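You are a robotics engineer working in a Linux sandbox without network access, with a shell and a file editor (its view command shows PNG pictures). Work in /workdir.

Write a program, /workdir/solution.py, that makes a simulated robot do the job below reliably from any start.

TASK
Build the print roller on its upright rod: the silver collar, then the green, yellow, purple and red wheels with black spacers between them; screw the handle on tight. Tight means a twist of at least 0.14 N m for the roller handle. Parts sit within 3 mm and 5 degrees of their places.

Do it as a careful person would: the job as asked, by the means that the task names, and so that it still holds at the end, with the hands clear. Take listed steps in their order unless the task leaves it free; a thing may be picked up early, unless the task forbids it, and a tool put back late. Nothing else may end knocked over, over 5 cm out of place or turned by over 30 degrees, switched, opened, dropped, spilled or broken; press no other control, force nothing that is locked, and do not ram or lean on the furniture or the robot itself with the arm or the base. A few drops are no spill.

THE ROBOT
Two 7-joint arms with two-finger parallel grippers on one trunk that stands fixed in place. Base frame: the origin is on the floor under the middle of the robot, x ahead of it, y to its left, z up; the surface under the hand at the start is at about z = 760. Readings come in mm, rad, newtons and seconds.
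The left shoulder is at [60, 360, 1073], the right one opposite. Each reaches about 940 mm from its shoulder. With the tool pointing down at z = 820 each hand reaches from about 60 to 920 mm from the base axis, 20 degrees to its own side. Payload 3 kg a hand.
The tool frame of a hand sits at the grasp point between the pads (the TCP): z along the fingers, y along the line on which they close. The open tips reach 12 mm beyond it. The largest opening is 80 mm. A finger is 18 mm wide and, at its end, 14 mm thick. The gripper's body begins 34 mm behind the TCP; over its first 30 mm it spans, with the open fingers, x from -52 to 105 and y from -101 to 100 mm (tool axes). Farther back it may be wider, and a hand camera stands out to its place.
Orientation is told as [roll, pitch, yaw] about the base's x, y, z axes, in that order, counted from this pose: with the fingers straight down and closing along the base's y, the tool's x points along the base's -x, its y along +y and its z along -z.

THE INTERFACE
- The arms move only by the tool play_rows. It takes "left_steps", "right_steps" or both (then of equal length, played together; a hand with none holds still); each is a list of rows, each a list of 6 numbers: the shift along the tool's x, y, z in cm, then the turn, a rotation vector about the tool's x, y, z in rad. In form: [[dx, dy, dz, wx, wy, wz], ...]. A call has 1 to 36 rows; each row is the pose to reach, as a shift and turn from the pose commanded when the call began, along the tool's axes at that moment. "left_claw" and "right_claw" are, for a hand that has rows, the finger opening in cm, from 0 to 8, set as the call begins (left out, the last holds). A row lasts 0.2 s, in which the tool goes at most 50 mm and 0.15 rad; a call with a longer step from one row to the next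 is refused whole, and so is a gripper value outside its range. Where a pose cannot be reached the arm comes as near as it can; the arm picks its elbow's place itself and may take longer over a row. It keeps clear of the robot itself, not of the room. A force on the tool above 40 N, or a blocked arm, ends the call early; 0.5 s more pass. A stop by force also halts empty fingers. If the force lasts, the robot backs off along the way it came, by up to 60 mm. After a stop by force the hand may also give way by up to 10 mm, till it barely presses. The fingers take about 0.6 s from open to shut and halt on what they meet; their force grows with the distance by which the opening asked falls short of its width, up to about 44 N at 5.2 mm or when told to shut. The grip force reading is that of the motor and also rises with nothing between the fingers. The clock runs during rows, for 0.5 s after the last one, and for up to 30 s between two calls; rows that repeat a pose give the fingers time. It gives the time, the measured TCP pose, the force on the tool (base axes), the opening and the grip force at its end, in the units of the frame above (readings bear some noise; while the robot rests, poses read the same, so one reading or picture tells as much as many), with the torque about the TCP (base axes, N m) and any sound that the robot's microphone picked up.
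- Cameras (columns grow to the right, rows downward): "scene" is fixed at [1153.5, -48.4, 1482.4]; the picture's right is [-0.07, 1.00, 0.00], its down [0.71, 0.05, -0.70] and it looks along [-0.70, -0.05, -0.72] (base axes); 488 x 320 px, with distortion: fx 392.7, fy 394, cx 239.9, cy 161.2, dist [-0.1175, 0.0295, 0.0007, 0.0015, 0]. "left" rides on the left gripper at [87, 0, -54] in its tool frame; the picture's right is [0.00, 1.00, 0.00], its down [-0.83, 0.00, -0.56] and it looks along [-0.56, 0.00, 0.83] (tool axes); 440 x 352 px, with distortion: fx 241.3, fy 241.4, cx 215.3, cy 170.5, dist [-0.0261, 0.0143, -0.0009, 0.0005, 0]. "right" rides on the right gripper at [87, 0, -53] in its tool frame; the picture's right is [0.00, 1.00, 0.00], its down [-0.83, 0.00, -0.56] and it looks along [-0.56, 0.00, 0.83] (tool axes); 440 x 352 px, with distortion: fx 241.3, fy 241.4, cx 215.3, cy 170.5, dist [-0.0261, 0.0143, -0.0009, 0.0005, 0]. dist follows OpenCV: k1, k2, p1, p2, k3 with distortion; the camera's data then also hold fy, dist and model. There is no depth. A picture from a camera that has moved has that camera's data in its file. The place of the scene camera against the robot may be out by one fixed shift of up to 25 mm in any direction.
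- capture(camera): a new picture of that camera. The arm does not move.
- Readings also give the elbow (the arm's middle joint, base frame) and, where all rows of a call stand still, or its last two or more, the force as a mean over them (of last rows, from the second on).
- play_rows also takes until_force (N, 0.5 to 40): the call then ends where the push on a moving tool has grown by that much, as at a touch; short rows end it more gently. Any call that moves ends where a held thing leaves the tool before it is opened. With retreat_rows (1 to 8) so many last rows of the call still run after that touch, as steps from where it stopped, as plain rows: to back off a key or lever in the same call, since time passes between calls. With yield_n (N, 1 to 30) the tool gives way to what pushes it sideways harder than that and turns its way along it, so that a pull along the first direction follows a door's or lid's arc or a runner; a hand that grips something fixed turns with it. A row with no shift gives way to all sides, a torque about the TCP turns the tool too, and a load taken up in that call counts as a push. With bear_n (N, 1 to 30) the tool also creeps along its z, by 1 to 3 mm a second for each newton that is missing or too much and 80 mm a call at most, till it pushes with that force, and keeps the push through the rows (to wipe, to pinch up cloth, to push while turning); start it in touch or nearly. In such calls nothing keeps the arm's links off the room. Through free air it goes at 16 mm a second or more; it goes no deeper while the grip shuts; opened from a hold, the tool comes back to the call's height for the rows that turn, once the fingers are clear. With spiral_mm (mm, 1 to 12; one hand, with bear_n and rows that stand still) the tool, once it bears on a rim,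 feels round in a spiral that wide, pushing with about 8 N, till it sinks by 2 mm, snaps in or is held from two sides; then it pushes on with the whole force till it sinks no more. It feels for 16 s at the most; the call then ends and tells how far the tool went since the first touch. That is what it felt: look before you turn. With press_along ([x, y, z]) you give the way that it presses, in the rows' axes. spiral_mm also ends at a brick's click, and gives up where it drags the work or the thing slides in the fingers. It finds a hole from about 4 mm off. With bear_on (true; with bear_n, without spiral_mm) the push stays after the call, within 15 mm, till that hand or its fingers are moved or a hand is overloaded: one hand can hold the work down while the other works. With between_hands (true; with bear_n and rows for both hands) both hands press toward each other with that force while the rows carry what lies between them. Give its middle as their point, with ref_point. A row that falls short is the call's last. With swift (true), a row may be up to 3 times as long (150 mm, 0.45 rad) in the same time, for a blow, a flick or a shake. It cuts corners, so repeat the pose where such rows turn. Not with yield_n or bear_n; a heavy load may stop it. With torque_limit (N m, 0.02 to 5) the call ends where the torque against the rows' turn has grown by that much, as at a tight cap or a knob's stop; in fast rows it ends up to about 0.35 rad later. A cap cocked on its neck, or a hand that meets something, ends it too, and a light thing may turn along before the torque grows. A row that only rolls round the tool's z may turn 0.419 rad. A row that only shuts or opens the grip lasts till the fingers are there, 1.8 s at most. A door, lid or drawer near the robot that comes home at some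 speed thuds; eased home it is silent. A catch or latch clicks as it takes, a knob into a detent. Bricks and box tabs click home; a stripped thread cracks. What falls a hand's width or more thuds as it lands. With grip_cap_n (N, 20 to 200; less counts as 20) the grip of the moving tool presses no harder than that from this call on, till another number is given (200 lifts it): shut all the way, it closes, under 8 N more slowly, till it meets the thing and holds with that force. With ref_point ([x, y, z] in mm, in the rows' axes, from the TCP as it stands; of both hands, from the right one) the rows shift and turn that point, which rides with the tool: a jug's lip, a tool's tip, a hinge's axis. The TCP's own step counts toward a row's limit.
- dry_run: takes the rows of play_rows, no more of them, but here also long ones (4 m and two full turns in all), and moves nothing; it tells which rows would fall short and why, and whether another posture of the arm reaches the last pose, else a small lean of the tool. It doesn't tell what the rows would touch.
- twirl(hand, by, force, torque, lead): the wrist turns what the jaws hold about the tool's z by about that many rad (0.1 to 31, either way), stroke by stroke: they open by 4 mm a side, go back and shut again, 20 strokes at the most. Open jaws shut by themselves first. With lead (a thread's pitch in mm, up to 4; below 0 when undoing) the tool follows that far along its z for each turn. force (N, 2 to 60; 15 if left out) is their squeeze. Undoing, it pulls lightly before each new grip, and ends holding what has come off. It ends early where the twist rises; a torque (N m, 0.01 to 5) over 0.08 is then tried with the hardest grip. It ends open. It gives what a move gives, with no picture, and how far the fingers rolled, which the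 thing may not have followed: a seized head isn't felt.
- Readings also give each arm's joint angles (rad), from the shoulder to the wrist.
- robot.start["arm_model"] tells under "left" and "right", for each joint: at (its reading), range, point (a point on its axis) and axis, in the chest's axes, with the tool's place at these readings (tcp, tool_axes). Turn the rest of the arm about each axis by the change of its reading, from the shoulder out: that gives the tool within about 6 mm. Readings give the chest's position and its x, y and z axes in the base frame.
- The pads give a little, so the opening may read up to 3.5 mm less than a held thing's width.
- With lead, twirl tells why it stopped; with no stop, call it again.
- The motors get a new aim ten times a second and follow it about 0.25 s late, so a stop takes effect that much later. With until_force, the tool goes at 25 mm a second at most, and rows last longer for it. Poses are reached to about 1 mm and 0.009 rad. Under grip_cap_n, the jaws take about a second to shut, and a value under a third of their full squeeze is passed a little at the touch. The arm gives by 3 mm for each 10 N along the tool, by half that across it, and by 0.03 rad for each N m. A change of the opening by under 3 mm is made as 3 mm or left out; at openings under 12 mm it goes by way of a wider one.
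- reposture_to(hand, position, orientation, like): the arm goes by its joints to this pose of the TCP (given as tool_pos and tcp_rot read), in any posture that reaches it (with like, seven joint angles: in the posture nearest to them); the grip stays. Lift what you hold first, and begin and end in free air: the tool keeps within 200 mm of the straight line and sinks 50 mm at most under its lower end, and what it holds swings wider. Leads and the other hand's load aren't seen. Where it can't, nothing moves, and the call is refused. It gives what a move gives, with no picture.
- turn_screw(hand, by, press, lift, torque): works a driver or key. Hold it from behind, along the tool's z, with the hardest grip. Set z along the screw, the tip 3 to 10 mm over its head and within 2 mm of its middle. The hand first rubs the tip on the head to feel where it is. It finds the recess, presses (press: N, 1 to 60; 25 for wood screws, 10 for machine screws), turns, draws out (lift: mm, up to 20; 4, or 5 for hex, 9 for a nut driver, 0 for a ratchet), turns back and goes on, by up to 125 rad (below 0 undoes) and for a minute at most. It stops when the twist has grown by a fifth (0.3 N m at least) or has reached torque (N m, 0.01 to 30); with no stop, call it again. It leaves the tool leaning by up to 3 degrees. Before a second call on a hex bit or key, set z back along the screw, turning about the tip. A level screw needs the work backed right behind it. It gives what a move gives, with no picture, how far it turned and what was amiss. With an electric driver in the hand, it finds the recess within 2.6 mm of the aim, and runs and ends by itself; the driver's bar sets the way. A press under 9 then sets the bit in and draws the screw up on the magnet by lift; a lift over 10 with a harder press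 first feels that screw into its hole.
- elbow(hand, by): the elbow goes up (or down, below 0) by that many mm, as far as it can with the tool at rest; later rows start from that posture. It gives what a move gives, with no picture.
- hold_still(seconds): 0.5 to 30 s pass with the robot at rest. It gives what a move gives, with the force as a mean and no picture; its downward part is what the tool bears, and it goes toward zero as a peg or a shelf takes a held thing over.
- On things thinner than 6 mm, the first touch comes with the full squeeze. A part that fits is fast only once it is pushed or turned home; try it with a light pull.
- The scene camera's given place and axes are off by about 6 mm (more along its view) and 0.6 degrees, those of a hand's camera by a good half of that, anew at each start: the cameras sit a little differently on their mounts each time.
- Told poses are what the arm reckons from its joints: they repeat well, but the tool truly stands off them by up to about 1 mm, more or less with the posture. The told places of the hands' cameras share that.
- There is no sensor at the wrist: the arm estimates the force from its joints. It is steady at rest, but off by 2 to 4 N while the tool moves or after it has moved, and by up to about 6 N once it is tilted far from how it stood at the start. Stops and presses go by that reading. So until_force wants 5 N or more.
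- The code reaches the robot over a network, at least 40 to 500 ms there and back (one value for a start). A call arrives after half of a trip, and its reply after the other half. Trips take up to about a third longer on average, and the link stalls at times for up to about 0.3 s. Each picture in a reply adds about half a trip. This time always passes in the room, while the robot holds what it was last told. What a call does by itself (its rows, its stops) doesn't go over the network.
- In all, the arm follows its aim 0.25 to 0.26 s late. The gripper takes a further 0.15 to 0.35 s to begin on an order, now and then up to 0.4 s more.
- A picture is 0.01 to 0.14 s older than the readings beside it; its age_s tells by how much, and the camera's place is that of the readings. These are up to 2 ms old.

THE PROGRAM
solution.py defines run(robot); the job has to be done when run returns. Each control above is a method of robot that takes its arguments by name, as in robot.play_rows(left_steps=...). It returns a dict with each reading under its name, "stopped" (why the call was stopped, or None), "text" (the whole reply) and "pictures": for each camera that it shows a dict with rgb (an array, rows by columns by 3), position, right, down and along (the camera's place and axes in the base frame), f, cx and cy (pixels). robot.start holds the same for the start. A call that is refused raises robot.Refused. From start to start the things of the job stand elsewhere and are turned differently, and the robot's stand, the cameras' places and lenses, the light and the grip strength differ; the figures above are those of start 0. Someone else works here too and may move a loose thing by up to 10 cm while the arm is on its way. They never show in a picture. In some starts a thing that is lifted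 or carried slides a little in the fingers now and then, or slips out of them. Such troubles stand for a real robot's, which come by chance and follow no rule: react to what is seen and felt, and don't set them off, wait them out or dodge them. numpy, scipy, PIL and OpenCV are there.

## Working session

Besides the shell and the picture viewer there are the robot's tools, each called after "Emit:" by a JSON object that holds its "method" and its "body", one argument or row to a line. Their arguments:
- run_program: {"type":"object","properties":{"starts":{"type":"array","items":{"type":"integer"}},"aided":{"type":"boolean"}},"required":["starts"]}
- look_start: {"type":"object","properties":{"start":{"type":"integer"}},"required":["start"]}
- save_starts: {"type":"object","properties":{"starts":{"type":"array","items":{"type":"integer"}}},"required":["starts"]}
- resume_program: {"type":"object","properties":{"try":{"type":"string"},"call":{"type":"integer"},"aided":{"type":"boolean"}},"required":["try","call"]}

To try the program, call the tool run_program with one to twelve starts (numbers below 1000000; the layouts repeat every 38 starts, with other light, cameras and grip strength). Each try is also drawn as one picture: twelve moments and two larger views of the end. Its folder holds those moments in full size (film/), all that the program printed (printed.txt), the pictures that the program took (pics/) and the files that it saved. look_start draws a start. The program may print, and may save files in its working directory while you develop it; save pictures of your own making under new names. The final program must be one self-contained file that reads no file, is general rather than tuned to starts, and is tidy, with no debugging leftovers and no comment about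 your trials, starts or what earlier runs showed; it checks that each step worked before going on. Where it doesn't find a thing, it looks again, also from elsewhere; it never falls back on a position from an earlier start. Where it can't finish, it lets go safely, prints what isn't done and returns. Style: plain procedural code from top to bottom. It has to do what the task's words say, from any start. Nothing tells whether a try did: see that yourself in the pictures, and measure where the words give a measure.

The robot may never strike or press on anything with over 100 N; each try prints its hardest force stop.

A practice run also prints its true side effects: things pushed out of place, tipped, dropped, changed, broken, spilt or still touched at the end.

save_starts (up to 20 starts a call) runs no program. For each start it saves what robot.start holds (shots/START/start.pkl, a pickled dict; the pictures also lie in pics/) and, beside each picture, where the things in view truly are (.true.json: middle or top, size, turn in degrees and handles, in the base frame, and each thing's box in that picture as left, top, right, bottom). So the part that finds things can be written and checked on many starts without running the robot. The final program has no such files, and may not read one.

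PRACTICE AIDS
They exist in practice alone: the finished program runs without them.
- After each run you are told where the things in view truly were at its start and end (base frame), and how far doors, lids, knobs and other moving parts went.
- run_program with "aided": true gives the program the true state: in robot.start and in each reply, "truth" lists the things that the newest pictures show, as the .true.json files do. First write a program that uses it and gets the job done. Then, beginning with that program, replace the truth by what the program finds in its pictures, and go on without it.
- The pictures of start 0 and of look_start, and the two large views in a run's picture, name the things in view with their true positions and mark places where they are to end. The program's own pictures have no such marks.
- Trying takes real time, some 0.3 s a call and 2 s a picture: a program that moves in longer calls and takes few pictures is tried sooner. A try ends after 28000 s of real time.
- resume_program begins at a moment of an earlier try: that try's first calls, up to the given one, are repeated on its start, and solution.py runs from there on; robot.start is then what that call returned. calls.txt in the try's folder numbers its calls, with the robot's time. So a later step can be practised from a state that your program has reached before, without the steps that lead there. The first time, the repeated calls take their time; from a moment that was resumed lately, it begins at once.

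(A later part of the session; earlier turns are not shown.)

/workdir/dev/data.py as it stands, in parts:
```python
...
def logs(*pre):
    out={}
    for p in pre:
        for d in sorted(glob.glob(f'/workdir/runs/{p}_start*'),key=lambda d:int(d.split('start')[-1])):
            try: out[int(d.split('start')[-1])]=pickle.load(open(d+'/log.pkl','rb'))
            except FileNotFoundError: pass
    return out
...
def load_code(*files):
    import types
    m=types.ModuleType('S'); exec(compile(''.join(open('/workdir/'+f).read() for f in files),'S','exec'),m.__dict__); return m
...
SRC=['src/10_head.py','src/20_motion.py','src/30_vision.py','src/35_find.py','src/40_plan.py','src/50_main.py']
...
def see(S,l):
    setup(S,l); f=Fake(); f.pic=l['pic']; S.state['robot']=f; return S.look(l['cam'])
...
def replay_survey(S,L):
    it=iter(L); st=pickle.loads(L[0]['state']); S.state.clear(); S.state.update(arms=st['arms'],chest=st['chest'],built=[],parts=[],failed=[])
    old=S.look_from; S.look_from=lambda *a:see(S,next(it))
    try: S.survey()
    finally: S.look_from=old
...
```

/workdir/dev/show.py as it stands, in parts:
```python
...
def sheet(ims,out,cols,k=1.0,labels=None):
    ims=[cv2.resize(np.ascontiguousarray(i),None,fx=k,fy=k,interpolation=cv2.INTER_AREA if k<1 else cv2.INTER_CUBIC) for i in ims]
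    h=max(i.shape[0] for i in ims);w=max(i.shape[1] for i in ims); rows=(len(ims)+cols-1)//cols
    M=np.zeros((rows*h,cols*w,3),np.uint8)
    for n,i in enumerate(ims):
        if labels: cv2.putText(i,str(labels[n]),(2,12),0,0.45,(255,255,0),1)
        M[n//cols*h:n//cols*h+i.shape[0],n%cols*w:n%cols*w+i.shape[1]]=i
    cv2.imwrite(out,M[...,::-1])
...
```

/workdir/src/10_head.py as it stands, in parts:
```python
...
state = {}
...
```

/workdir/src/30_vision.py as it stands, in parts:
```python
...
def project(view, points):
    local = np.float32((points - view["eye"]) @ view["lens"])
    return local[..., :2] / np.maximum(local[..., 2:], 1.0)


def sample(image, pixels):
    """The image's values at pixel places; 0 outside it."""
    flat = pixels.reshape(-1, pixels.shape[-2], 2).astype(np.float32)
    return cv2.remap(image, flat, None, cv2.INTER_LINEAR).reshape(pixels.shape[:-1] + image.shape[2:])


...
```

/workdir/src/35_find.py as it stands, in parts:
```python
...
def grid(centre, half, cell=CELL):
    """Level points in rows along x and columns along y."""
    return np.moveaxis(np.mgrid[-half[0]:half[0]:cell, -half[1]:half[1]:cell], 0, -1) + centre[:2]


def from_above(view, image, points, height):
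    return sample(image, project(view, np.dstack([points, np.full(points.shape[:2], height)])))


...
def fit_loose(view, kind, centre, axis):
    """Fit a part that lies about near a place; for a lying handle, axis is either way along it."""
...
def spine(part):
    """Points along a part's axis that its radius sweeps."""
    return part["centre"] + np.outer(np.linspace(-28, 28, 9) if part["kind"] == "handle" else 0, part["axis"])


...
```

Emit:
{"method": "run_program", "body": {
  "starts": [22,14,9,3,18,0,2,7,12,17],
  "aided": true
}}

```text
start 22: the program ran to its end; ended at 433 s after 192 calls; force stops 0; side effects: brush flat was pushed out of place; picture: runs/020_start22/film.png
truly, at the start (base frame, mm): collar middle [535.0, -195.0, 774.0], turned -90.0 degrees; print wheel middle [645.0, -200.0, 779.0], turned -90.0 degrees; spacer ring middle [535.0, 45.0, 774.0], turned -74.0 degrees; print wheel middle [640.0, 200.0, 779.0], turned -90.0 degrees; spacer ring middle [467.0, 82.0, 774.0], turned -127.0 degrees; print wheel middle [645.0, -110.0, 779.0], turned -90.0 degrees; spacer ring middle [696.0, -51.0, 773.0], turned -63.0 degrees; print wheel middle [635.0, 110.0, 779.0], turned -90.0 degrees; roller handle middle [499.0, -52.0, 784.0], turned -41.0 degrees; roller rod middle [645.0, 0.0, 870.0], turned -90.0 degrees; wide flat paintbrush middle [763.0, -120.0, 794.0], turned 65.0 degrees; roller work board middle [575.0, 0.0, 782.0], turned -90.0 degrees; spare mixing cup middle [810.0, -305.0, 775.0], turned -50.0 degrees
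truly, at the end (base frame, mm): print wheel middle [645.0, 0.0, 859.0], turned -22.0 degrees; print wheel middle [645.0, 0.0, 889.0], turned -151.0 degrees; print wheel middle [645.0, 0.0, 919.0], turned -96.0 degrees; spacer ring middle [734.0, -57.0, 774.0], turned -146.0 degrees; print wheel middle [635.0, 110.0, 779.0], turned -90.0 degrees; roller handle middle [501.0, -49.0, 784.0], turned 34.0 degrees; sponge middle [780.0, -560.0, 776.0]
Stopped: the spacer was not found. Not done: put on the spacer, put on the red wheel, put on the handle, screw the handle tight.
real 717 s, cpu 63 s, 51 pictures

start 14: the program ran to its end; ended at 646 s after 294 calls; force stops 0; side effects: none; picture: runs/020_start14/film.png
truly, at the start (base frame, mm): collar middle [585.0, -145.0, 774.0], turned -90.0 degrees; print wheel middle [695.0, -150.0, 779.0], turned -90.0 degrees; spacer ring middle [561.0, -41.0, 774.0], turned -103.0 degrees; print wheel middle [690.0, 250.0, 779.0], turned -90.0 degrees; spacer ring middle [527.0, 93.0, 774.0], turned 176.0 degrees; print wheel middle [713.0, -51.0, 779.0], turned -89.0 degrees; spacer ring middle [747.0, 104.0, 772.0], turned 88.0 degrees; print wheel middle [685.0, 160.0, 779.0], turned -90.0 degrees; roller handle middle [576.0, 13.0, 784.0], turned -145.0 degrees; roller rod middle [695.0, 50.0, 870.0], turned -90.0 degrees; roller work board middle [625.0, 50.0, 782.0], turned -90.0 degrees; wide flat paintbrush middle [813.0, -70.0, 794.0], turned 65.0 degrees; spare mixing cup middle [860.0, -255.0, 775.0], turned -50.0 degrees
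truly, at the end (base frame, mm): print wheel middle [695.0, 50.0, 859.0], turned -90.0 degrees; print wheel middle [694.0, 50.0, 889.0], turned -155.0 degrees; print wheel middle [694.0, 50.0, 919.0], turned -106.0 degrees; print wheel middle [695.0, 50.0, 949.0], turned -82.0 degrees; roller handle middle [695.0, 50.0, 995.0], turned -122.0 degrees
Done: the roller is built and its handle is tight.
real 2286 s, cpu 49 s, 51 pictures

start 9: the program ran to its end; ended at 724 s after 319 calls; force stops 0; side effects: none; picture: runs/020_start9/film.png
truly, at the start (base frame, mm): collar middle [573.0, -148.0, 774.0], turned -169.0 degrees; print wheel middle [645.0, -150.0, 779.0], turned -90.0 degrees; spacer ring middle [535.0, 149.0, 774.0], turned 22.0 degrees; print wheel middle [640.0, 250.0, 779.0], turned -90.0 degrees; spacer ring middle [645.0, -228.0, 774.0], turned 31.0 degrees; print wheel middle [645.0, -60.0, 779.0], turned -90.0 degrees; spacer ring middle [699.0, 48.0, 771.0], turned 150.0 degrees; print wheel middle [616.0, 139.0, 779.0], turned 34.0 degrees; roller handle middle [518.0, -199.0, 784.0], turned 77.0 degrees; roller rod middle [645.0, 50.0, 870.0], turned -90.0 degrees; roller work board middle [575.0, 50.0, 782.0], turned -90.0 degrees; bottle cap middle [770.0, 250.0, 766.0], turned -90.0 degrees
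truly, at the end (base frame, mm): print wheel middle [646.0, 50.0, 859.0], turned -107.0 degrees; print wheel middle [646.0, 50.0, 889.0], turned -113.0 degrees; print wheel middle [646.0, 51.0, 919.0], turned -102.0 degrees; print wheel middle [646.0, 51.0, 949.0], turned 34.0 degrees; roller handle middle [646.0, 50.0, 995.0], turned 78.0 degrees; sponge middle [780.0, -510.0, 776.0]
Done: the roller is built and its handle is tight.
real 2632 s, cpu 66 s, 54 pictures

start 3: the program ran to its end; ended at 328 s after 191 calls; force stops 0; side effects: roller handle is still touched; picture: runs/020_start3/film.png
truly, at the start (base frame, mm): collar middle [647.0, -230.0, 774.0], turned -80.0 degrees; print wheel middle [745.0, -250.0, 779.0], turned -90.0 degrees; spacer ring middle [741.0, 102.0, 774.0], turned -122.0 degrees; print wheel middle [742.0, 177.0, 779.0], turned -170.0 degrees; spacer ring middle [608.0, -63.0, 774.0], turned 82.0 degrees; print wheel middle [759.0, -142.0, 779.0], turned 43.0 degrees; spacer ring middle [582.0, -150.0, 774.0], turned 0.0 degrees; print wheel middle [733.0, 23.0, 779.0], turned -145.0 degrees; roller handle middle [778.0, -396.0, 775.0], turned 129.0 degrees; roller rod middle [745.0, -50.0, 870.0], turned -90.0 degrees; roller work board middle [675.0, -50.0, 782.0], turned -90.0 degrees
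truly, at the end (base frame, mm): print wheel middle [745.0, -50.0, 859.0], turned -67.0 degrees; print wheel middle [745.0, -50.0, 889.0], turned 140.0 degrees; print wheel middle [745.0, -51.0, 919.0], turned 30.0 degrees; print wheel middle [745.0, -50.0, 949.0], turned -73.0 degrees; roller handle middle [778.0, -396.0, 815.0], turned 131.0 degrees; spare mixing cup middle [910.0, -355.0, 775.0], turned -50.0 degrees; round paintbrush middle [922.0, -450.0, 771.0], turned 0.0 degrees; fine liner brush middle [920.0, -490.0, 770.0], turned 0.0 degrees; brush rest middle [975.0, -470.0, 770.0], turned -90.0 degrees; wide flat paintbrush middle [863.0, -170.0, 794.0], turned 65.0 degrees; sponge middle [880.0, -610.0, 776.0]; mixing cup middle [882.0, -136.0, 775.0], turned -90.0 degrees; water jar middle [1070.0, -305.0, 804.0], turned -90.0 degrees; roller rod middle [745.0, -50.0, 870.0], turned -90.0 degrees; violet paint jar middle [905.0, -67.0, 779.0], turned -98.0 degrees; roller work board middle [675.0, -50.0, 782.0], turned -90.0 degrees
Stopped: there is no free spot on the board. Not done: put on the handle, screw the handle tight.
The hands could not be taken clear: there is no free spot on the board.
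real 623 s, cpu 39 s, 47 pictures

start 18: the program ran to its end; ended at 601 s after 286 calls; force stops 0; side effects: none; picture: runs/020_start18/film.png
truly, at the start (base frame, mm): collar middle [585.0, -295.0, 774.0], turned -90.0 degrees; print wheel middle [695.0, -300.0, 779.0], turned -90.0 degrees; spacer ring middle [754.0, -253.0, 770.0], turned 37.0 degrees; print wheel middle [690.0, 192.0, 776.0], turned 166.0 degrees; spacer ring middle [578.0, -132.0, 774.0], turned -72.0 degrees; print wheel middle [695.0, -210.0, 779.0], turned -90.0 degrees; spacer ring middle [558.0, -11.0, 774.0], turned 5.0 degrees; print wheel middle [698.0, -7.0, 779.0], turned -179.0 degrees; roller handle middle [716.0, -508.0, 775.0], turned 79.0 degrees
truly, at the end (base frame, mm): print wheel middle [695.0, -100.0, 859.0], turned -102.0 degrees; print wheel middle [695.0, -100.0, 889.0], turned 36.0 degrees; print wheel middle [695.0, -100.0, 919.0], turned -109.0 degrees; spacer ring middle [695.0, -100.0, 934.0], turned -15.0 degrees; print wheel middle [695.0, -100.0, 949.0], turned -142.0 degrees; roller handle middle [695.0, -100.0, 995.0], turned 42.0 degrees
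Done: the roller is built and its handle is tight.
real 2346 s, cpu 39 s, 50 pictures

start 0: the program ran to its end; ended at 584 s after 280 calls; force stops 0; side effects: none; picture: runs/020_start0/film.png
truly, at the start (base frame, mm): collar middle [635.0, -295.0, 774.0], turned -90.0 degrees; print wheel middle [745.0, -300.0, 779.0], turned -90.0 degrees; spacer ring middle [663.0, -142.0, 774.0], turned 125.0 degrees; print wheel middle [751.0, 92.0, 779.0], turned -109.0 degrees; spacer ring middle [550.0, 27.0, 771.0], turned 133.0 degrees; print wheel middle [745.0, -210.0, 779.0], turned -90.0 degrees; spacer ring middle [714.0, 176.0, 774.0], turned -134.0 degrees; print wheel middle [754.0, -7.0, 779.0], turned 89.0 degrees; roller handle middle [574.0, -115.0, 782.0], turned 58.0 degrees; roller rod middle [745.0, -100.0, 870.0], turned -90.0 degrees; roller work board middle [675.0, -100.0, 782.0], turned -90.0 degrees; wide flat paintbrush middle [863.0, -220.0, 794.0], turned 65.0 degrees
truly, at the end (base frame, mm): print wheel middle [745.0, -100.0, 859.0], turned -41.0 degrees; spacer ring middle [745.0, -100.0, 934.0], turned 133.0 degrees; print wheel middle [745.0, -100.0, 889.0], turned -126.0 degrees; spacer ring middle [745.0, -100.0, 904.0], turned -66.0 degrees; print wheel middle [745.0, -100.0, 919.0], turned -101.0 degrees; print wheel middle [745.0, -100.0, 949.0], turned 138.0 degrees; roller handle middle [745.0, -100.0, 995.0], turned -128.0 degrees
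truly, parts that move: pen drawer slides from 0 (shut) to 320 (open) mm: 0 at the start, 0 to 0 on the way, 0 at the end
Done: the roller is built and its handle is tight.
real 2395 s, cpu 44 s, 49 pictures

start 2: the program ran to its end; ended at 389 s after 207 calls; force stops 0; side effects: roller handle is still touched; picture: runs/020_start2/film.png
truly, at the start (base frame, mm): collar middle [702.0, -245.0, 774.0], turned 116.0 degrees; print wheel middle [795.0, -250.0, 779.0], turned -90.0 degrees; spacer ring middle [660.0, 173.0, 774.0], turned 72.0 degrees; print wheel middle [801.0, 199.0, 779.0], turned -107.0 degrees; spacer ring middle [684.0, -118.0, 774.0], turned 31.0 degrees; print wheel middle [795.0, -160.0, 779.0], turned -90.0 degrees; spacer ring middle [724.0, 221.0, 774.0], turned 88.0 degrees; print wheel middle [797.0, 51.0, 779.0], turned -13.0 degrees; roller handle middle [665.0, -172.0, 784.0], turned 62.0 degrees; roller rod middle [795.0, -50.0, 870.0], turned -90.0 degrees; roller work board middle [725.0, -50.0, 782.0], turned -90.0 degrees
truly, at the end (base frame, mm): print wheel middle [795.0, -50.0, 859.0], turned -33.0 degrees; print wheel middle [795.0, -50.0, 889.0], turned -121.0 degrees; print wheel middle [795.0, -50.0, 919.0], turned -105.0 degrees; print wheel middle [795.0, -50.0, 949.0], turned -5.0 degrees; roller handle middle [667.0, -174.0, 824.0], turned -15.0 degrees; roller work board middle [725.0, -50.0, 782.0], turned -90.0 degrees; roller rod middle [795.0, -50.0, 870.0], turned -90.0 degrees; wide flat paintbrush middle [913.0, -170.0, 794.0], turned 65.0 degrees; mixing cup middle [932.0, -136.0, 775.0], turned -90.0 degrees; violet paint jar middle [955.0, -67.0, 779.0], turned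 -98.0 degrees; grass painting middle [961.0, -51.0, 760.0], its own corners [[887.0, 53.0, 760.0], [890.0, -158.0, 760.0], [1038.0, -155.0, 760.0], [1037.0, 55.0, 760.0]], 100% lying open; spare mixing cup middle [960.0, -355.0, 775.0], turned -50.0 degrees; bottle cap middle [920.0, 150.0, 766.0], turned -90.0 degrees
Stopped: there is no free spot on the board. Not done: put on the handle, screw the handle tight.
The hands could not be taken clear: there is no free spot on the board.
real 705 s, cpu 51 s, 47 pictures

start 7: the program ran to its end; ended at 613 s after 334 calls; force stops 0; side effects: none; picture: runs/020_start7/film.png
truly, at the start (base frame, mm): collar middle [535.0, -145.0, 774.0], turned -90.0 degrees; print wheel middle [645.0, -150.0, 779.0], turned -90.0 degrees; spacer ring middle [544.0, 140.0, 774.0], turned 67.0 degrees; print wheel middle [629.0, 283.0, 779.0], turned -122.0 degrees; spacer ring middle [599.0, -222.0, 774.0], turned -176.0 degrees; print wheel middle [645.0, -60.0, 779.0], turned -90.0 degrees; spacer ring middle [496.0, 17.0, 774.0], turned 110.0 degrees; print wheel middle [620.0, 165.0, 779.0], turned -45.0 degrees; roller handle middle [678.0, -219.0, 783.0], turned -17.0 degrees; roller rod middle [645.0, 50.0, 870.0], turned -90.0 degrees; bottle cap middle [770.0, 250.0, 766.0], turned -90.0 degrees; roller work board middle [575.0, 50.0, 782.0], turned -90.0 degrees; violet paint jar middle [805.0, 33.0, 779.0], turned -98.0 degrees; grass painting middle [811.0, 49.0, 760.0], its own corners [[737.0, 153.0, 760.0], [740.0, -58.0, 760.0], [888.0, -55.0, 760.0], [887.0, 155.0, 760.0]], 100% lying open; paint jar lid middle [840.0, 265.0, 765.0], turned -70.0 degrees; wide flat paintbrush middle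 [763.0, -70.0, 794.0], turned 65.0 degrees
truly, at the end (base frame, mm): print wheel middle [645.0, 50.0, 859.0], turned -69.0 degrees; print wheel middle [645.0, 50.0, 889.0], turned -144.0 degrees; print wheel middle [645.0, 50.0, 919.0], turned -91.0 degrees; print wheel middle [645.0, 50.0, 949.0], turned -43.0 degrees; roller handle middle [677.0, -222.0, 783.0], turned -89.0 degrees; sponge middle [780.0, -510.0, 776.0]
Stopped: the handle could not be picked up. Not done: put on the handle, screw the handle tight.
real 890 s, cpu 92 s, 105 pictures

start 12: the program ran to its end; ended at 632 s after 294 calls; force stops 0; side effects: none; picture: runs/020_start12/film.png
truly, at the start (base frame, mm): collar middle [485.0, -145.0, 774.0], turned -90.0 degrees; print wheel middle [595.0, -150.0, 779.0], turned -90.0 degrees; spacer ring middle [501.0, 126.0, 774.0], turned -15.0 degrees; print wheel middle [601.0, 302.0, 779.0], turned 85.0 degrees; spacer ring middle [422.0, -191.0, 774.0], turned 30.0 degrees; print wheel middle [595.0, -60.0, 779.0], turned -90.0 degrees; spacer ring middle [435.0, 220.0, 774.0], turned -55.0 degrees; print wheel middle [596.0, 190.0, 779.0], turned 151.0 degrees; roller handle middle [422.0, -135.0, 782.0], turned -87.0 degrees; roller rod middle [595.0, 50.0, 870.0], turned -90.0 degrees; bottle cap middle [720.0, 250.0, 766.0], turned -90.0 degrees; roller work board middle [525.0, 50.0, 782.0], turned -90.0 degrees; paint jar lid middle [790.0, 265.0, 765.0], turned -70.0 degrees; violet paint jar middle [755.0, 33.0, 779.0], turned -98.0 degrees; grass painting middle [761.0, 50.0, 760.0], its own corners [[687.0, 153.0, 760.0], [690.0, -58.0, 760.0], [838.0, -54.0, 760.0], [837.0, 155.0, 760.0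]], 100% lying open; paint jar lid middle [865.0, 235.0, 794.0], turned -80.0 degrees
truly, at the end (base frame, mm): print wheel middle [595.0, 50.0, 889.0], turned 59.0 degrees; print wheel middle [595.0, 50.0, 919.0], turned -94.0 degrees; print wheel middle [595.0, 50.0, 949.0], turned 127.0 degrees; roller handle middle [596.0, 50.0, 995.0], turned -87.0 degrees; sponge middle [730.0, -510.0, 776.0]; blank drawing sheet middle [745.0, 435.0, 760.0], its own corners [[664.0, 535.0, 760.0], [679.0, 325.0, 760.0], [826.0, 335.0, 760.0], [811.0, 545.0, 760.0]], 100% lying open; fine liner brush middle [771.0, -390.0, 770.0], turned 0.0 degrees; round paintbrush middle [772.0, -350.0, 771.0], turned 0.0 degrees; bottle cap middle [720.0, 250.0, 766.0], turned -90.0 degrees
truly, parts that move: pen drawer slides from 0 (shut) to 320 (open) mm: 0 at the start, 0 to 0 on the way, 0 at the end
Done: the roller is built and its handle is tight.
real 2322 s, cpu 42 s, 51 pictures

start 17: the program ran to its end; ended at 665 s after 295 calls; force stops 0; side effects: none; picture: runs/020_start17/film.png
truly, at the start (base frame, mm): collar middle [728.0, -88.0, 774.0], turned 10.0 degrees; print wheel middle [795.0, -100.0, 779.0], turned -90.0 degrees; spacer ring middle [648.0, 125.0, 774.0], turned -164.0 degrees; print wheel middle [800.0, 335.0, 779.0], turned 169.0 degrees; spacer ring middle [740.0, 273.0, 774.0], turned -108.0 degrees; print wheel middle [804.0, -19.0, 779.0], turned -56.0 degrees; spacer ring middle [637.0, 48.0, 774.0], turned -159.0 degrees; print wheel middle [797.0, 203.0, 779.0], turned 100.0 degrees; roller handle middle [723.0, -187.0, 781.0], turned -56.0 degrees; roller rod middle [795.0, 100.0, 870.0], turned -90.0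 degrees; roller work board middle [725.0, 100.0, 782.0], turned -90.0 degrees
truly, at the end (base frame, mm): print wheel middle [796.0, 100.0, 859.0], turned -29.0 degrees; print wheel middle [795.0, 100.0, 889.0], turned -47.0 degrees; print wheel middle [796.0, 100.0, 919.0], turned -69.0 degrees; print wheel middle [796.0, 100.0, 949.0], turned -174.0 degrees; roller handle middle [796.0, 100.0, 995.0], turned -115.0 degrees
Done: the roller is built and its handle is tight.
real 2467 s, cpu 38 s, 48 pictures
```

```bash
cd /workdir; f(){ grep -v "^ " runs/020_start$1/dbg.txt | grep -v PARTS | cut -c1-170; }; echo 22; f 22 | head -14; echo 3; f 3 | tail -28 | grep -v "^ *File\|\^\^" | head -8; echo 7; f 7 | grep -n "handle" | head -8; grep "SHORT" runs/020_start*/dbg.txt | cut -c1-150 | head
```

```text
22
CAL left 0.88 [-0.1, 3.0, 1.0]
CAL right 0.86 [0.8, -0.8, -2.3]
ROD True [644.7, 0.5, 972.0] err [-0.3, 0.5, 0.0] tilt 0
GRIP spacer right [695.08, -50.27, 785.09, -0.35, 0.52] clear 1.6 score 0.64 [0.63, 0.0, 0.78] err [-0.9, 0.7, -0.2] tilt 41
DRAG to [717.0, -97.7, 765.0] spacer right [708.53, -50.03, 790.99, -0.35, 0.38] clear 4.4 score 0.71 [0.66, -0.0, 0.75] err [2.3, -0.3, -0.3] tilt 41
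GRIP spacer right [717.01, -97.71, 775.12, 3.14, 0.26] clear 4.0 score 0.71 [0.0, 0.0, 1.0] err [21.0, -46.7, -8.0] tilt 41
GRIP spacer left [534.19, 45.48, 785.09, -3.84, 0.52] clear 13.4 score 0.70 [0.0, 0.0, 1.0] err [-0.8, 0.5, -0.0] tilt 0
GRIP spacer left [534.77, 44.29, 785.09, -3.84, 0.52] clear 13.4 score 0.67 [0.0, 0.0, 1.0] err [-0.2, -0.7, -0.0] tilt 0
HELD spacer True [-5.8, 0.6, 9.3] pitch 31 tilt 2 err [-0.6, -0.4, -0.4] tilt 0
REST [505.83, 210.39, 785.49, -3.23, 0.54]
GRIP collar right [534.14, -194.22, 785.09, 3.28, 0.52] clear 14.4 score 0.75 [0.0, 0.0, 1.0] err [-0.9, 0.8, -0.0] tilt 0
GRIP collar right [533.56, -194.89, 785.09, 3.28, 0.52] clear 14.4 score 0.61 [0.0, 0.0, 1.0] err [-1.4, 0.1, -0.1] tilt 0
HELD collar True [-5.6, 0.2, 9.9] pitch 31 tilt 1 err [-2.3, -0.0, -0.4] tilt 0
ROD True [644.8, 0.7, 972.0] err [-0.2, 0.7, 0.0] tilt 0
3
TOP spacer ([746.0, -50.6, 905.1], 'err [1.0, -0.6, 1.1] tilt 0')
GRIP purple right [758.6, -142.04, 785.18, 3.56, 0.7] clear 3.4 score 0.64 [0.0, 0.0, 1.0] err [-0.4, -0.0, 0.0] tilt 0
GRIP purple right [757.77, -142.39, 785.24, 3.56, 0.7] clear 4.0 score 0.65 [0.0, 0.0, 1.0] err [-1.2, -0.4, 0.1] tilt 0
HELD purple True [-3.0, 0.8, 4.6] pitch 41 tilt 1 err [-0.3, 0.1, -0.5] tilt 0
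ROD True [744.6, -50.4, 972.0] err [-0.4, -0.4, 0.0] tilt 0
HELD purple True [0.9, 0.2, 2.8] pitch 40 tilt 10 err [1.9, 1.1, 3.4] tilt 10
TOP purple ([743.8, -50.5, 923.4], 'err [-1.2, -0.5, 4.4] tilt 0')
GRIP spacer right [607.26, -63.96, 785.09, 3.42, 0.52] clear 14.4 score 0.62 [0.0, 0.0, 1.0] err [-0.7, -1.0, -0.1] tilt 0
7
54:GRIP handle right [688.83, -224.93, 785.91, 2.9, 0.52] clear 15.9 score 0.54 [0.97, -0.24, -0.09] err [0.2, -0.0, -1.0] tilt 94
55:GRIP handle right [688.62, -224.52, 786.38, 2.86, 0.52] clear 14.0 score 0.58 [0.96, -0.27, -0.07] err [0.1, 0.8, -0.5] tilt 94
56:GRIP handle right [688.19, -224.54, 786.33, 2.86, 0.52] clear 14.8 score 0.58 [0.96, -0.28, -0.08] err [-0.3, 0.8, -0.6] tilt 94
57:GRIP handle right [688.79, -223.19, 786.74, 2.88, 0.52] clear 16.2 score 0.55 [0.96, -0.25, -0.07] err [0.2, 1.9, -0.1] tilt 94
58:GRIP handle right [688.25, -224.18, 786.57, 2.87, 0.52] clear 15.6 score 0.58 [0.96, -0.26, -0.08] err [-0.3, 1.0, -0.3] tilt 94
59:GRIP handle right [688.73, -223.69, 786.65, 2.89, 0.52] clear 16.2 score 0.58 [0.96, -0.25, -0.08] err [0.2, 1.3, -0.2] tilt 94
60:GRIP handle right [688.51, -224.0, 786.37, 2.87, 0.52] clear 14.8 score 0.58 [0.96, -0.27, -0.08] err [-0.0, 1.2, -0.5] tilt 94
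61:GRIP handle right [688.18, -223.95, 786.5, 2.88, 0.52] clear 16.0 score 0.57 [0.96, -0.26, -0.08] err [-0.4, 1.2, -0.4] tilt 94
runs/020_start12/dbg.txt:SHORT left [423.15, -191.24, 830.17, -1.88, 0.52] [427.2, -181.5, 1011.2, -1.89, 0.53]
runs/020_start17/dbg.txt:SHORT right [731.18, -0.92, 1082.0, -0.76, 0.0] [760.5, 14.8, 1081.5, -1.36, 0.32]
```

```bash
cd /workdir; sed -n '/^GRIP spacer right \[695/,/^REST/p' runs/020_start22/dbg.txt | cut -c1-210; echo; grep -v "^ " runs/020_start3/dbg.txt | grep -B1 -A2 "GRIP handle" | cut -c1-170; echo; sed -n '/^GRIP handle/,$p' runs/020_start7/dbg.txt | head -24 | cut -c1-200; grep -B3 -A3 SHORT runs/020_start17/dbg.txt | cut -c1-200
```

```text
GRIP spacer right [695.08, -50.27, 785.09, -0.35, 0.52] clear 1.6 score 0.64 [0.63, 0.0, 0.78] err [-0.9, 0.7, -0.2] tilt 41
  #21 t70 r take<clear_the_way [625.0, -142.0, 1013.0] [0.0, -0.0, 0.91] F [-0.3, 0.6, 0.2] Tz 0.17 gap 48.0  
  #22 t74 r take<clear_the_way [695.3, -50.3, 830.9] [0.0, 0.52, -0.34] F [1.7, 1.0, 1.2] Tz 0.3 gap 48.0  
 #23 pic7 right take<clear_the_way
PARTS g0.86(644,-199) r0.80(633,111) c0.75(534,-194) p0.71(646,-110) s0.71(698,-51) s0.70(534,45) s0.68(466,81) y0.63(640,199) h0.56(496,-50)
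DRAG to [717.0, -97.7, 765.0] spacer right [708.53, -50.03, 790.99, -0.35, 0.38] clear 4.4 score 0.71 [0.66, -0.0, 0.75] err [2.3, -0.3, -0.3] tilt 41
  #24 t84 r set_jaws<drag<take [695.1, -50.5, 830.0] [-0.0, 0.52, -0.34] F [2.1, 1.2, 0.0] Tz 0.2 gap 0.0  
  #25 t85 r settle<drag<take [709.0, -51.0, 806.6] [0.0, 0.39, -0.36] F [1.1, 0.2, 1.0] Tz -0.02 gap 0.0  
  #26 t86 r settle<drag<take [707.8, -50.0, 805.0] [0.0, 0.38, -0.35] F [1.0, 0.6, 0.0] Tz 0.07 gap 0.0  
  #27 t87 r settle<drag<take [709.4, -49.4, 805.9] [0.0, 0.38, -0.35] F [0.0, 0.3, -0.2] Tz 0.07 gap 0.0  
  #28 t89 r slide<drag<take [709.5, -49.6, 789.8] [0.0, 0.39, -0.34] F [2.3, 1.2, 0.5] Tz -0.05 gap 0.0 STOP stopped in row 5 (right hand): the force on the tool changed by as much as was asked; the commanded p
  #29 t94 r slide<drag<take [726.7, -95.8, 776.2] [0.0, 0.38, -0.34] F [-1.3, 2.7, 2.1] Tz 0.08 gap 0.0  
  #30 t95 r slide<take<clear_the_way [727.8, -96.0, 836.2] [0.0, 0.38, -0.34] F [-0.3, 1.0, 0.1] Tz 0.02 gap 0.0  
GRIP spacer right [717.01, -97.71, 775.12, 3.14, 0.26] clear 4.0 score 0.71 [0.0, 0.0, 1.0] err [21.0, -46.7, -8.0] tilt 41
  #31 t101 r take<clear_the_way [722.6, -96.8, 1011.3] [0.0, 0.0, 1.39] F [1.0, 0.9, 0.4] Tz 0.0 gap 48.0  
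  #32 t106 r take<clear_the_way [717.2, -96.5, 820.7] [-0.0, 0.26, -3.14] F [0.3, -0.2, 0.6] Tz 0.13 gap 48.0  
 #33 pic8 right take<clear_the_way
PARTS g0.86(644,-199) r0.80(633,111) c0.75(534,-194) p0.73(644,-110) s0.70(534,45) s0.68(466,81) y0.63(640,199) h0.56(496,-50) s0.48(730,-54)
GRIP spacer left [534.19, 45.48, 785.09, -3.84, 0.52] clear 13.4 score 0.70 [0.0, 0.0, 1.0] err [-0.8, 0.5, -0.0] tilt 0
  #34 t113 r park<take<clear_the_way [478.7, -450.1, 1081.2] [-0.0, 0.52, 2.68] F [-0.8, 0.1, 1.4] Tz 0.22 gap 48.0  
  #35 t118 l take<clear_the_way [534.8, 45.4, 830.0] [0.0, 0.52, 2.44] F [1.5, -1.1, 1.9] Tz -0.04 gap 48.0  
 #36 pic9 left take<clear_the_way
PARTS g0.86(644,-199) c0.75(534,-194) r0.74(634,108) p0.73(644,-110) s0.67(535,44) s0.66(467,81) y0.63(640,199) s0.48(730,-54) h0.47(500,-50)
GRIP spacer left [534.77, 44.29, 785.09, -3.84, 0.52] clear 13.4 score 0.67 [0.0, 0.0, 1.0] err [-0.2, -0.7, -0.0] tilt 0
  #37 t121 l settle<pinch<take [534.4, 44.5, 810.5] [0.0, 0.52, 2.44] F [0.1, 0.3, 3.1] Tz -0.16 gap 48.0  
  #38 t123 l slide<pinch<take [534.9, 44.7, 784.9] [0.0, 0.52, 2.44] F [0.9, 0.4, 4.5] Tz -0.06 gap 48.0  
  #39 t125 l set_jaws<pinch<take [534.8, 45.0, 784.8] [0.0, 0.52, 2.44] F [1.0, 0.6, 4.3] Tz -0.06 gap 26.9  
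  #40 t126 l slide<pinch<take [535.1, 44.8, 824.6] [0.0, 0.52, 2.44] F [1.4, 0.0, 0.4] Tz -0.13 gap 26.9  
 #41 pic10 left pinch<take<clear_the_way
HELD spacer True [-5.8, 0.6, 9.3] pitch 31 tilt 2 err [-0.6, -0.4, -0.4] tilt 0
REST [505.83, 210.39, 785.49, -3.23, 0.54]

PARTS h0.33(774,-398)
GRIP handle right [780.18, -387.42, 782.5, 1.02, 0.0] clear 6.5 score 0.33 [0.52, 0.85, -0.04] err [-4.1, -1.6, 0.4] tilt 94
PARTS h0.70(778,-395)
GRIP handle right [784.21, -384.63, 782.5, 1.0, 0.0] clear 5.4 score 0.70 [0.54, 0.84, -0.09] err [-0.3, 1.3, 0.0] tilt 94
HELD handle True [11.7, -0.4, 6.5] pitch -95 tilt 95 err [-0.5, 1.2, 0.4] tilt 93
EXC Traceback (most recent call last):

GRIP handle right [688.83, -224.93, 785.91, 2.9, 0.52] clear 15.9 score 0.54 [0.97, -0.24, -0.09] err [0.2, -0.0, -1.0] tilt 94
  #179 t284 l park<take<add [478.4, 450.4, 1081.0] [0.0, 0.52, -2.68] F [1.8, 0.0, -2.0] Tz 0.34 gap 80.0  
  #180 t287 r take<add [688.2, -225.8, 830.7] [0.01, 0.52, 2.9] F [0.0, 0.0, 0.8] Tz -0.08 gap 46.1  
 #181 pic44 right take<add
PARTS 
  #182 t291 r park<look_from<look_for [479.6, -450.2, 1080.6] [-0.01, 0.52, 2.68] F [0.8, 0.9, 1.2] Tz -0.37 gap 46.1  
  #183 t293 l look_from<look_for<choose_plan [507.8, 148.1, 1011.9] [-0.01, 0.53, 2.96] F [1.0, -1.1, -1.6] Tz 0.22 gap 80.0  
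 #184 pic45 left look_from<look_for<choose_plan
PARTS 
  #185 t296 l look_from<look_for<choose_plan [509.5, 340.2, 1010.8] [0.01, 0.52, -2.92] F [-0.6, -0.6, 0.0] Tz 0.15 gap 80.0  
 #186 pic46 left look_from<look_for<choose_plan
PARTS 
  #187 t299 l park<look_from<look_for [479.9, 450.0, 1082.7] [0.0, 0.52, -2.69] F [1.0, 0.7, -1.6] Tz 0.24 gap 80.0  
  #188 t302 r look_from<look_for<choose_plan [509.8, -55.9, 1010.9] [0.0, 0.52, -2.81] F [0.7, -0.7, 0.9] Tz -0.04 gap 80.0  
 #189 pic47 right look_from<look_for<choose_plan
PARTS h0.58(677,-221)
GRIP handle right [688.62, -224.52, 786.38, 2.86, 0.52] clear 14.0 score 0.58 [0.96, -0.27, -0.07] err [0.1, 0.8, -0.5] tilt 94
  #190 t307 r take<add [689.7, -224.0, 830.9] [-0.0, 0.52, 2.87] F [0.0, 0.4, 1.7] Tz -0.02 gap 46.1  
 #191 pic48 right take<add
PARTS 
  #192 t311 r park<look_from<look_for [478.5, -449.3, 1081.6] [-0.0, 0.53, 2.69] F [0.6, 0.8, 0.9] Tz -0.17 gap 46.1  
  #193 t313 l look_from<look_for<choose_plan [509.4, 148.6, 1011.3] [-0.01, 0.53, 2.96] F [0.4, -1.5, -0.5] Tz 0.36 gap 80.0  
 #194 pic49 left look_from<look_for<choose_plan
PARTS 
  #291 t648 l park<screw_handle [481.2, 451.3, 1081.4] [0.0, 0.52, -2.69] F [-1.0, 0.9, -0.1] Tz -0.05 gap 79.7  
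  #292 t650 r set_jaws<withdraw<screw_handle [795.4, 95.3, 821.0] [0.01, 1.43, -1.75] F [1.0, -0.3, -0.9] Tz -0.25 gap 47.1  
  #293 t655 r withdraw<screw_handle [760.5, 14.8, 1081.5] [0.0, 0.32, -1.36] F [0.6, -1.7, -1.5] Tz -0.18 gap 47.1  
SHORT right [731.18, -0.92, 1082.0, -0.76, 0.0] [760.5, 14.8, 1081.5, -1.36, 0.32]
  #294 t660 r park<let_go [613.6, -229.8, 1082.4] [-0.01, 0.0, 0.77] F [2.1, -1.3, -0.7] Tz -0.31 gap 47.1  
  #295 t665 r park<let_go [480.6, -450.0, 1082.5] [-0.0, 0.52, 2.7] F [0.5, 0.1, -1.6] Tz -0.35 gap 47.1  
```

```bash
cd /workdir; cat > /tmp/v.py <<'E'
import sys; sys.path.insert(0,'/workdir/dev')
from data import *
D=logs('020'); L=D[22]; M=D[7]
sheet([L[7]['pic']['rgb'],L[8]['pic']['rgb'],L[-1]['pic']['rgb'],M[44]['pic']['rgb'],M[47]['pic']['rgb'],M[48]['pic']['rgb']],'/tmp/a.png',3,1)
for i in (7,8): print([(t['name'],t['centre'],t.get('tilt')) for t in L[i]['truth'] if 'spacer' in t['name'] or 'cup' in t['name'] or 'brush' in t['name']])
print({(t['name'],tuple(t['centre']),t.get('yaw')) for l in L for t in l['truth'] if 'wide' in t['name'] or t['name']=='mixing cup'})
E
python3 /tmp/v.py; grep -n "STOP" runs/020_start22/dbg.txt | cut -c1-150 | head
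```

```text
[('spacer ring', [535.0, 45.0, 774.0], 0), ('spacer ring', [467.0, 82.0, 774.0], 0), ('spacer ring', [696.0, -51.0, 773.0], 41), ('wide flat paintbrush', [763.0, -120.0, 794.0], 1), ('mixing cup', [782.0, -86.0, 775.0], 0)]
[('spacer ring', [535.0, 45.0, 774.0], 0), ('spacer ring', [467.0, 82.0, 774.0], 0), ('spacer ring', [734.0, -57.0, 774.0], 90), ('wide flat paintbrush', [774.0, -133.0, 794.0], 48), ('mixing cup', [792.0, -95.0, 775.0], 1), ('spare mixing cup', [810.0, -305.0, 775.0], 0)]
{('mixing cup', (782.0, -86.0, 775.0), -90.0), ('wide flat paintbrush', (774.0, -133.0, 794.0), 65.0), ('wide flat paintbrush', (763.0, -120.0, 794.0), 65.0), ('mixing cup', (792.0, -95.0, 775.0), -91.0)}
38:  #28 t89 r slide<drag<take [709.5, -49.6, 789.8] [0.0, 0.39, -0.34] F [2.3, 1.2, 0.5] Tz -0.05 gap 0.0 STOP stopped in row 5 (right hand): the for
60:  #43 t135 l slide<set_down<clear_the_way [505.1, 210.1, 784.0] [-0.0, 0.54, 3.06] F [1.0, -3.1, 2.6] Tz 0.12 gap 26.9 STOP stopped in row 5 (left 
```

View /tmp/a.png

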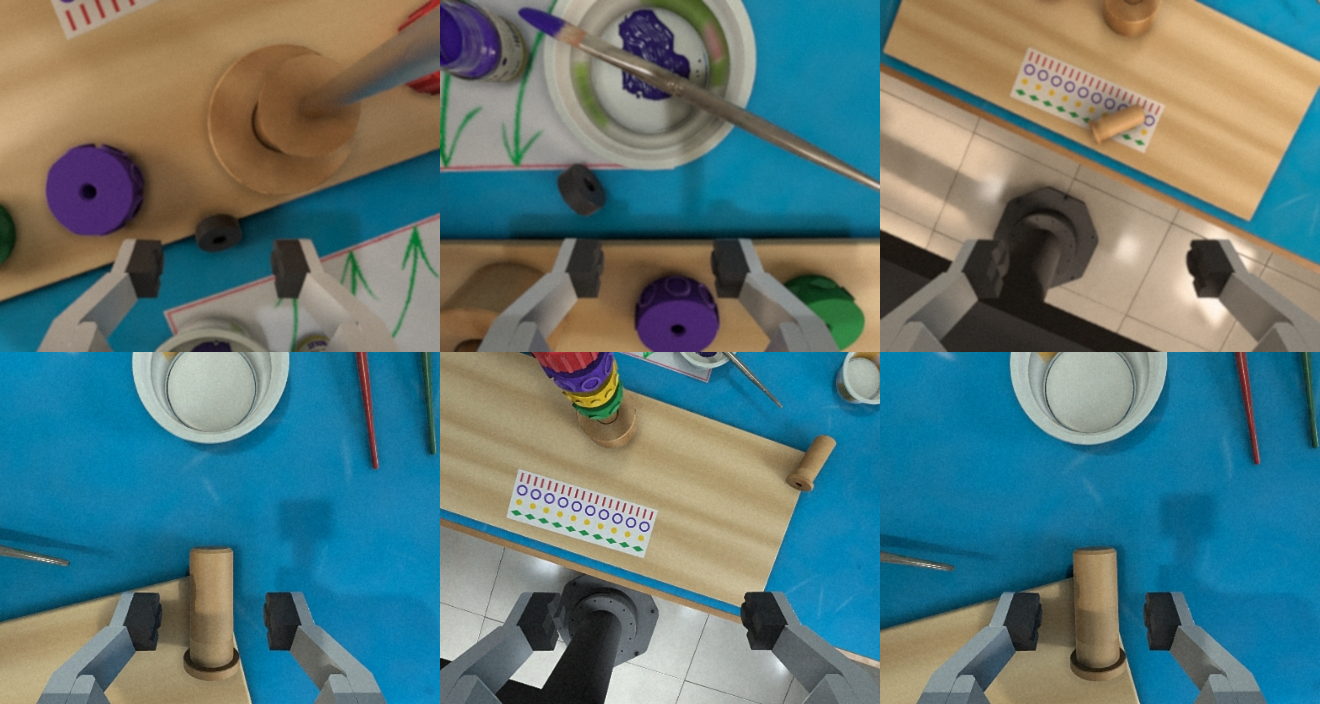

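```bash
cd /workdir; cat >> dev/data.py <<'E'
def restore(S,L,i):
    """state as at picture i (clutter maps from the survey)"""
    if S.state.get('_L') is not L:
        replay_survey(S,L); keep={k:S.state[k] for k in('area','on_table','clutter')}
    else: keep={k:S.state[k] for k in('area','on_table','clutter')}
    S.state.clear(); S.state.update(pickle.loads(L[i]['state'])); S.state.update(keep,_L=L)
    return see(S,L[i])
E
cat > /tmp/v.py <<'E'
import sys; sys.path.insert(0,'/workdir/dev')
from data import *
import cv2
S=load_code(*SRC); D=logs('020'); ims=[]
for s in (7,0,18,17,12,14,9,2,3):
    L=D[s]
    for i,l in enumerate(L):
        st=pickle.loads(l['state'])
        if len(st['built'])==8 and l['tag'].startswith('take'):
            v=restore(S,L,i); 
            rgb, wood = cv2.GaussianBlur(v["rgb"], (0, 0), 1.2) + 0.01, v["masks"]["wood"]
            red=np.log(rgb[...,0]/rgb[...,1]); h=max([p for p in S.state['parts'] if p['kind']=='handle'],key=lambda p:p['score'])
            px=S.project(v,S.spine(h)); pts=S.grid(S.state["board"][0], S.BOARD_HALF, 4)
            ob=S.from_above(v, red, pts, S.BOARD)[S.from_above(v, wood * v["open"], pts, S.BOARD) > 0.9]
            f=S.fit_loose(v,'handle',h['centre'],h['axis']); v['masks']['handle']=wood; g=S.fit_loose(v,'handle',h['centre'],h['axis'])
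            t=[t for t in l['truth'] if t['name']=='roller handle'][0]['centre']
            print(s,i,'handle red %.3f board'%np.median(S.sample(red,px[None])),np.percentile(ob,[10,50,90]).round(3) if len(ob) else '',len(ob),'score %.2f'%f['score'],(f['centre']-t).round(1),'wood %.2f'%g['score'],(g['centre']-t).round(1))
            if s==7: break
E
python3 /tmp/v.py
```

```text
7 44 handle red 0.163 board [0.084 0.121 0.167] 440 score 0.12 [ 0.8 -0.8  0.1] wood 0.69 [ 0.8 -0.4 -0. ]
0 41 handle red 0.253 board [0.151 0.183 0.254] 564 score 0.65 [ 0.2  0.8 -0.1] wood 0.66 [-1.8  1.   1.2]
0 43 handle red 0.303 board [0.16  0.183 0.249] 3370 score 0.49 [1.4 1.  0. ] wood 0.52 [1.4 1.  0. ]
18 42 handle red 0.254 board [0.142 0.152 0.168] 11 score 0.81 [3.2 0.5 0.4] wood 0.81 [2.7 0.5 0.4]
18 44 handle red 0.256 board [0.145 0.168 0.241] 2786 score 0.53 [-0.3 -0.7  0. ] wood 0.53 [-0.3 -0.7  0. ]
17 40 handle red 0.222 board [0.119 0.149 0.183] 4709 score 0.39 [ 0.7 -2.6  2.6] wood 0.58 [ 0.4 -2.4  2.4]
17 42 handle red 0.247 board [0.126 0.154 0.19 ] 2841 score 0.46 [ 0.9 -1.8  0. ] wood 0.53 [ 0.9 -1.8  0. ]
12 43 handle red 0.252 board [0.147 0.176 0.226] 1098 score 0.63 [-2.1 -1.8  0.7] wood 0.66 [-1.8 -1.4  0.8]
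12 45 handle red 0.238 board [0.14  0.164 0.195] 2711 score 0.54 [ 0.3 -0.5  0. ] wood 0.56 [ 0.3 -0.5  0. ]
14 43 handle red 0.226 board [0.128 0.157 0.236] 3878 score 0.56 [ 2.5  1.7 -0.2] wood 0.59 [ 2.1  1.5 -0. ]
14 45 handle red 0.250 board [0.125 0.146 0.171] 2760 score 0.48 [1.1 0.1 0. ] wood 0.53 [1.1 0.1 0. ]
9 46 handle red 0.219 board [0.148 0.172 0.222] 1118 score 0.61 [ 0.1 -0.9 -0.5] wood 0.75 [ 0.2 -0.4 -0.2]
9 48 handle red 0.287 board [0.144 0.176 0.231] 3468 score 0.56 [0.7 0.2 0. ] wood 0.57 [0.7 0.2 0. ]
2 45 handle red 0.242 board [0.117 0.155 0.207] 2105 score 0.53 [-1.1  0.7 -1.4] wood 0.53 [-1.1  0.7 -1.4]
3 45 handle red 0.237 board [0.115 0.133 0.16 ] 1030 score 0.70 [-0.3  1.3  0.1] wood 0.77 [ 0.2  1.1 -0.1]
```

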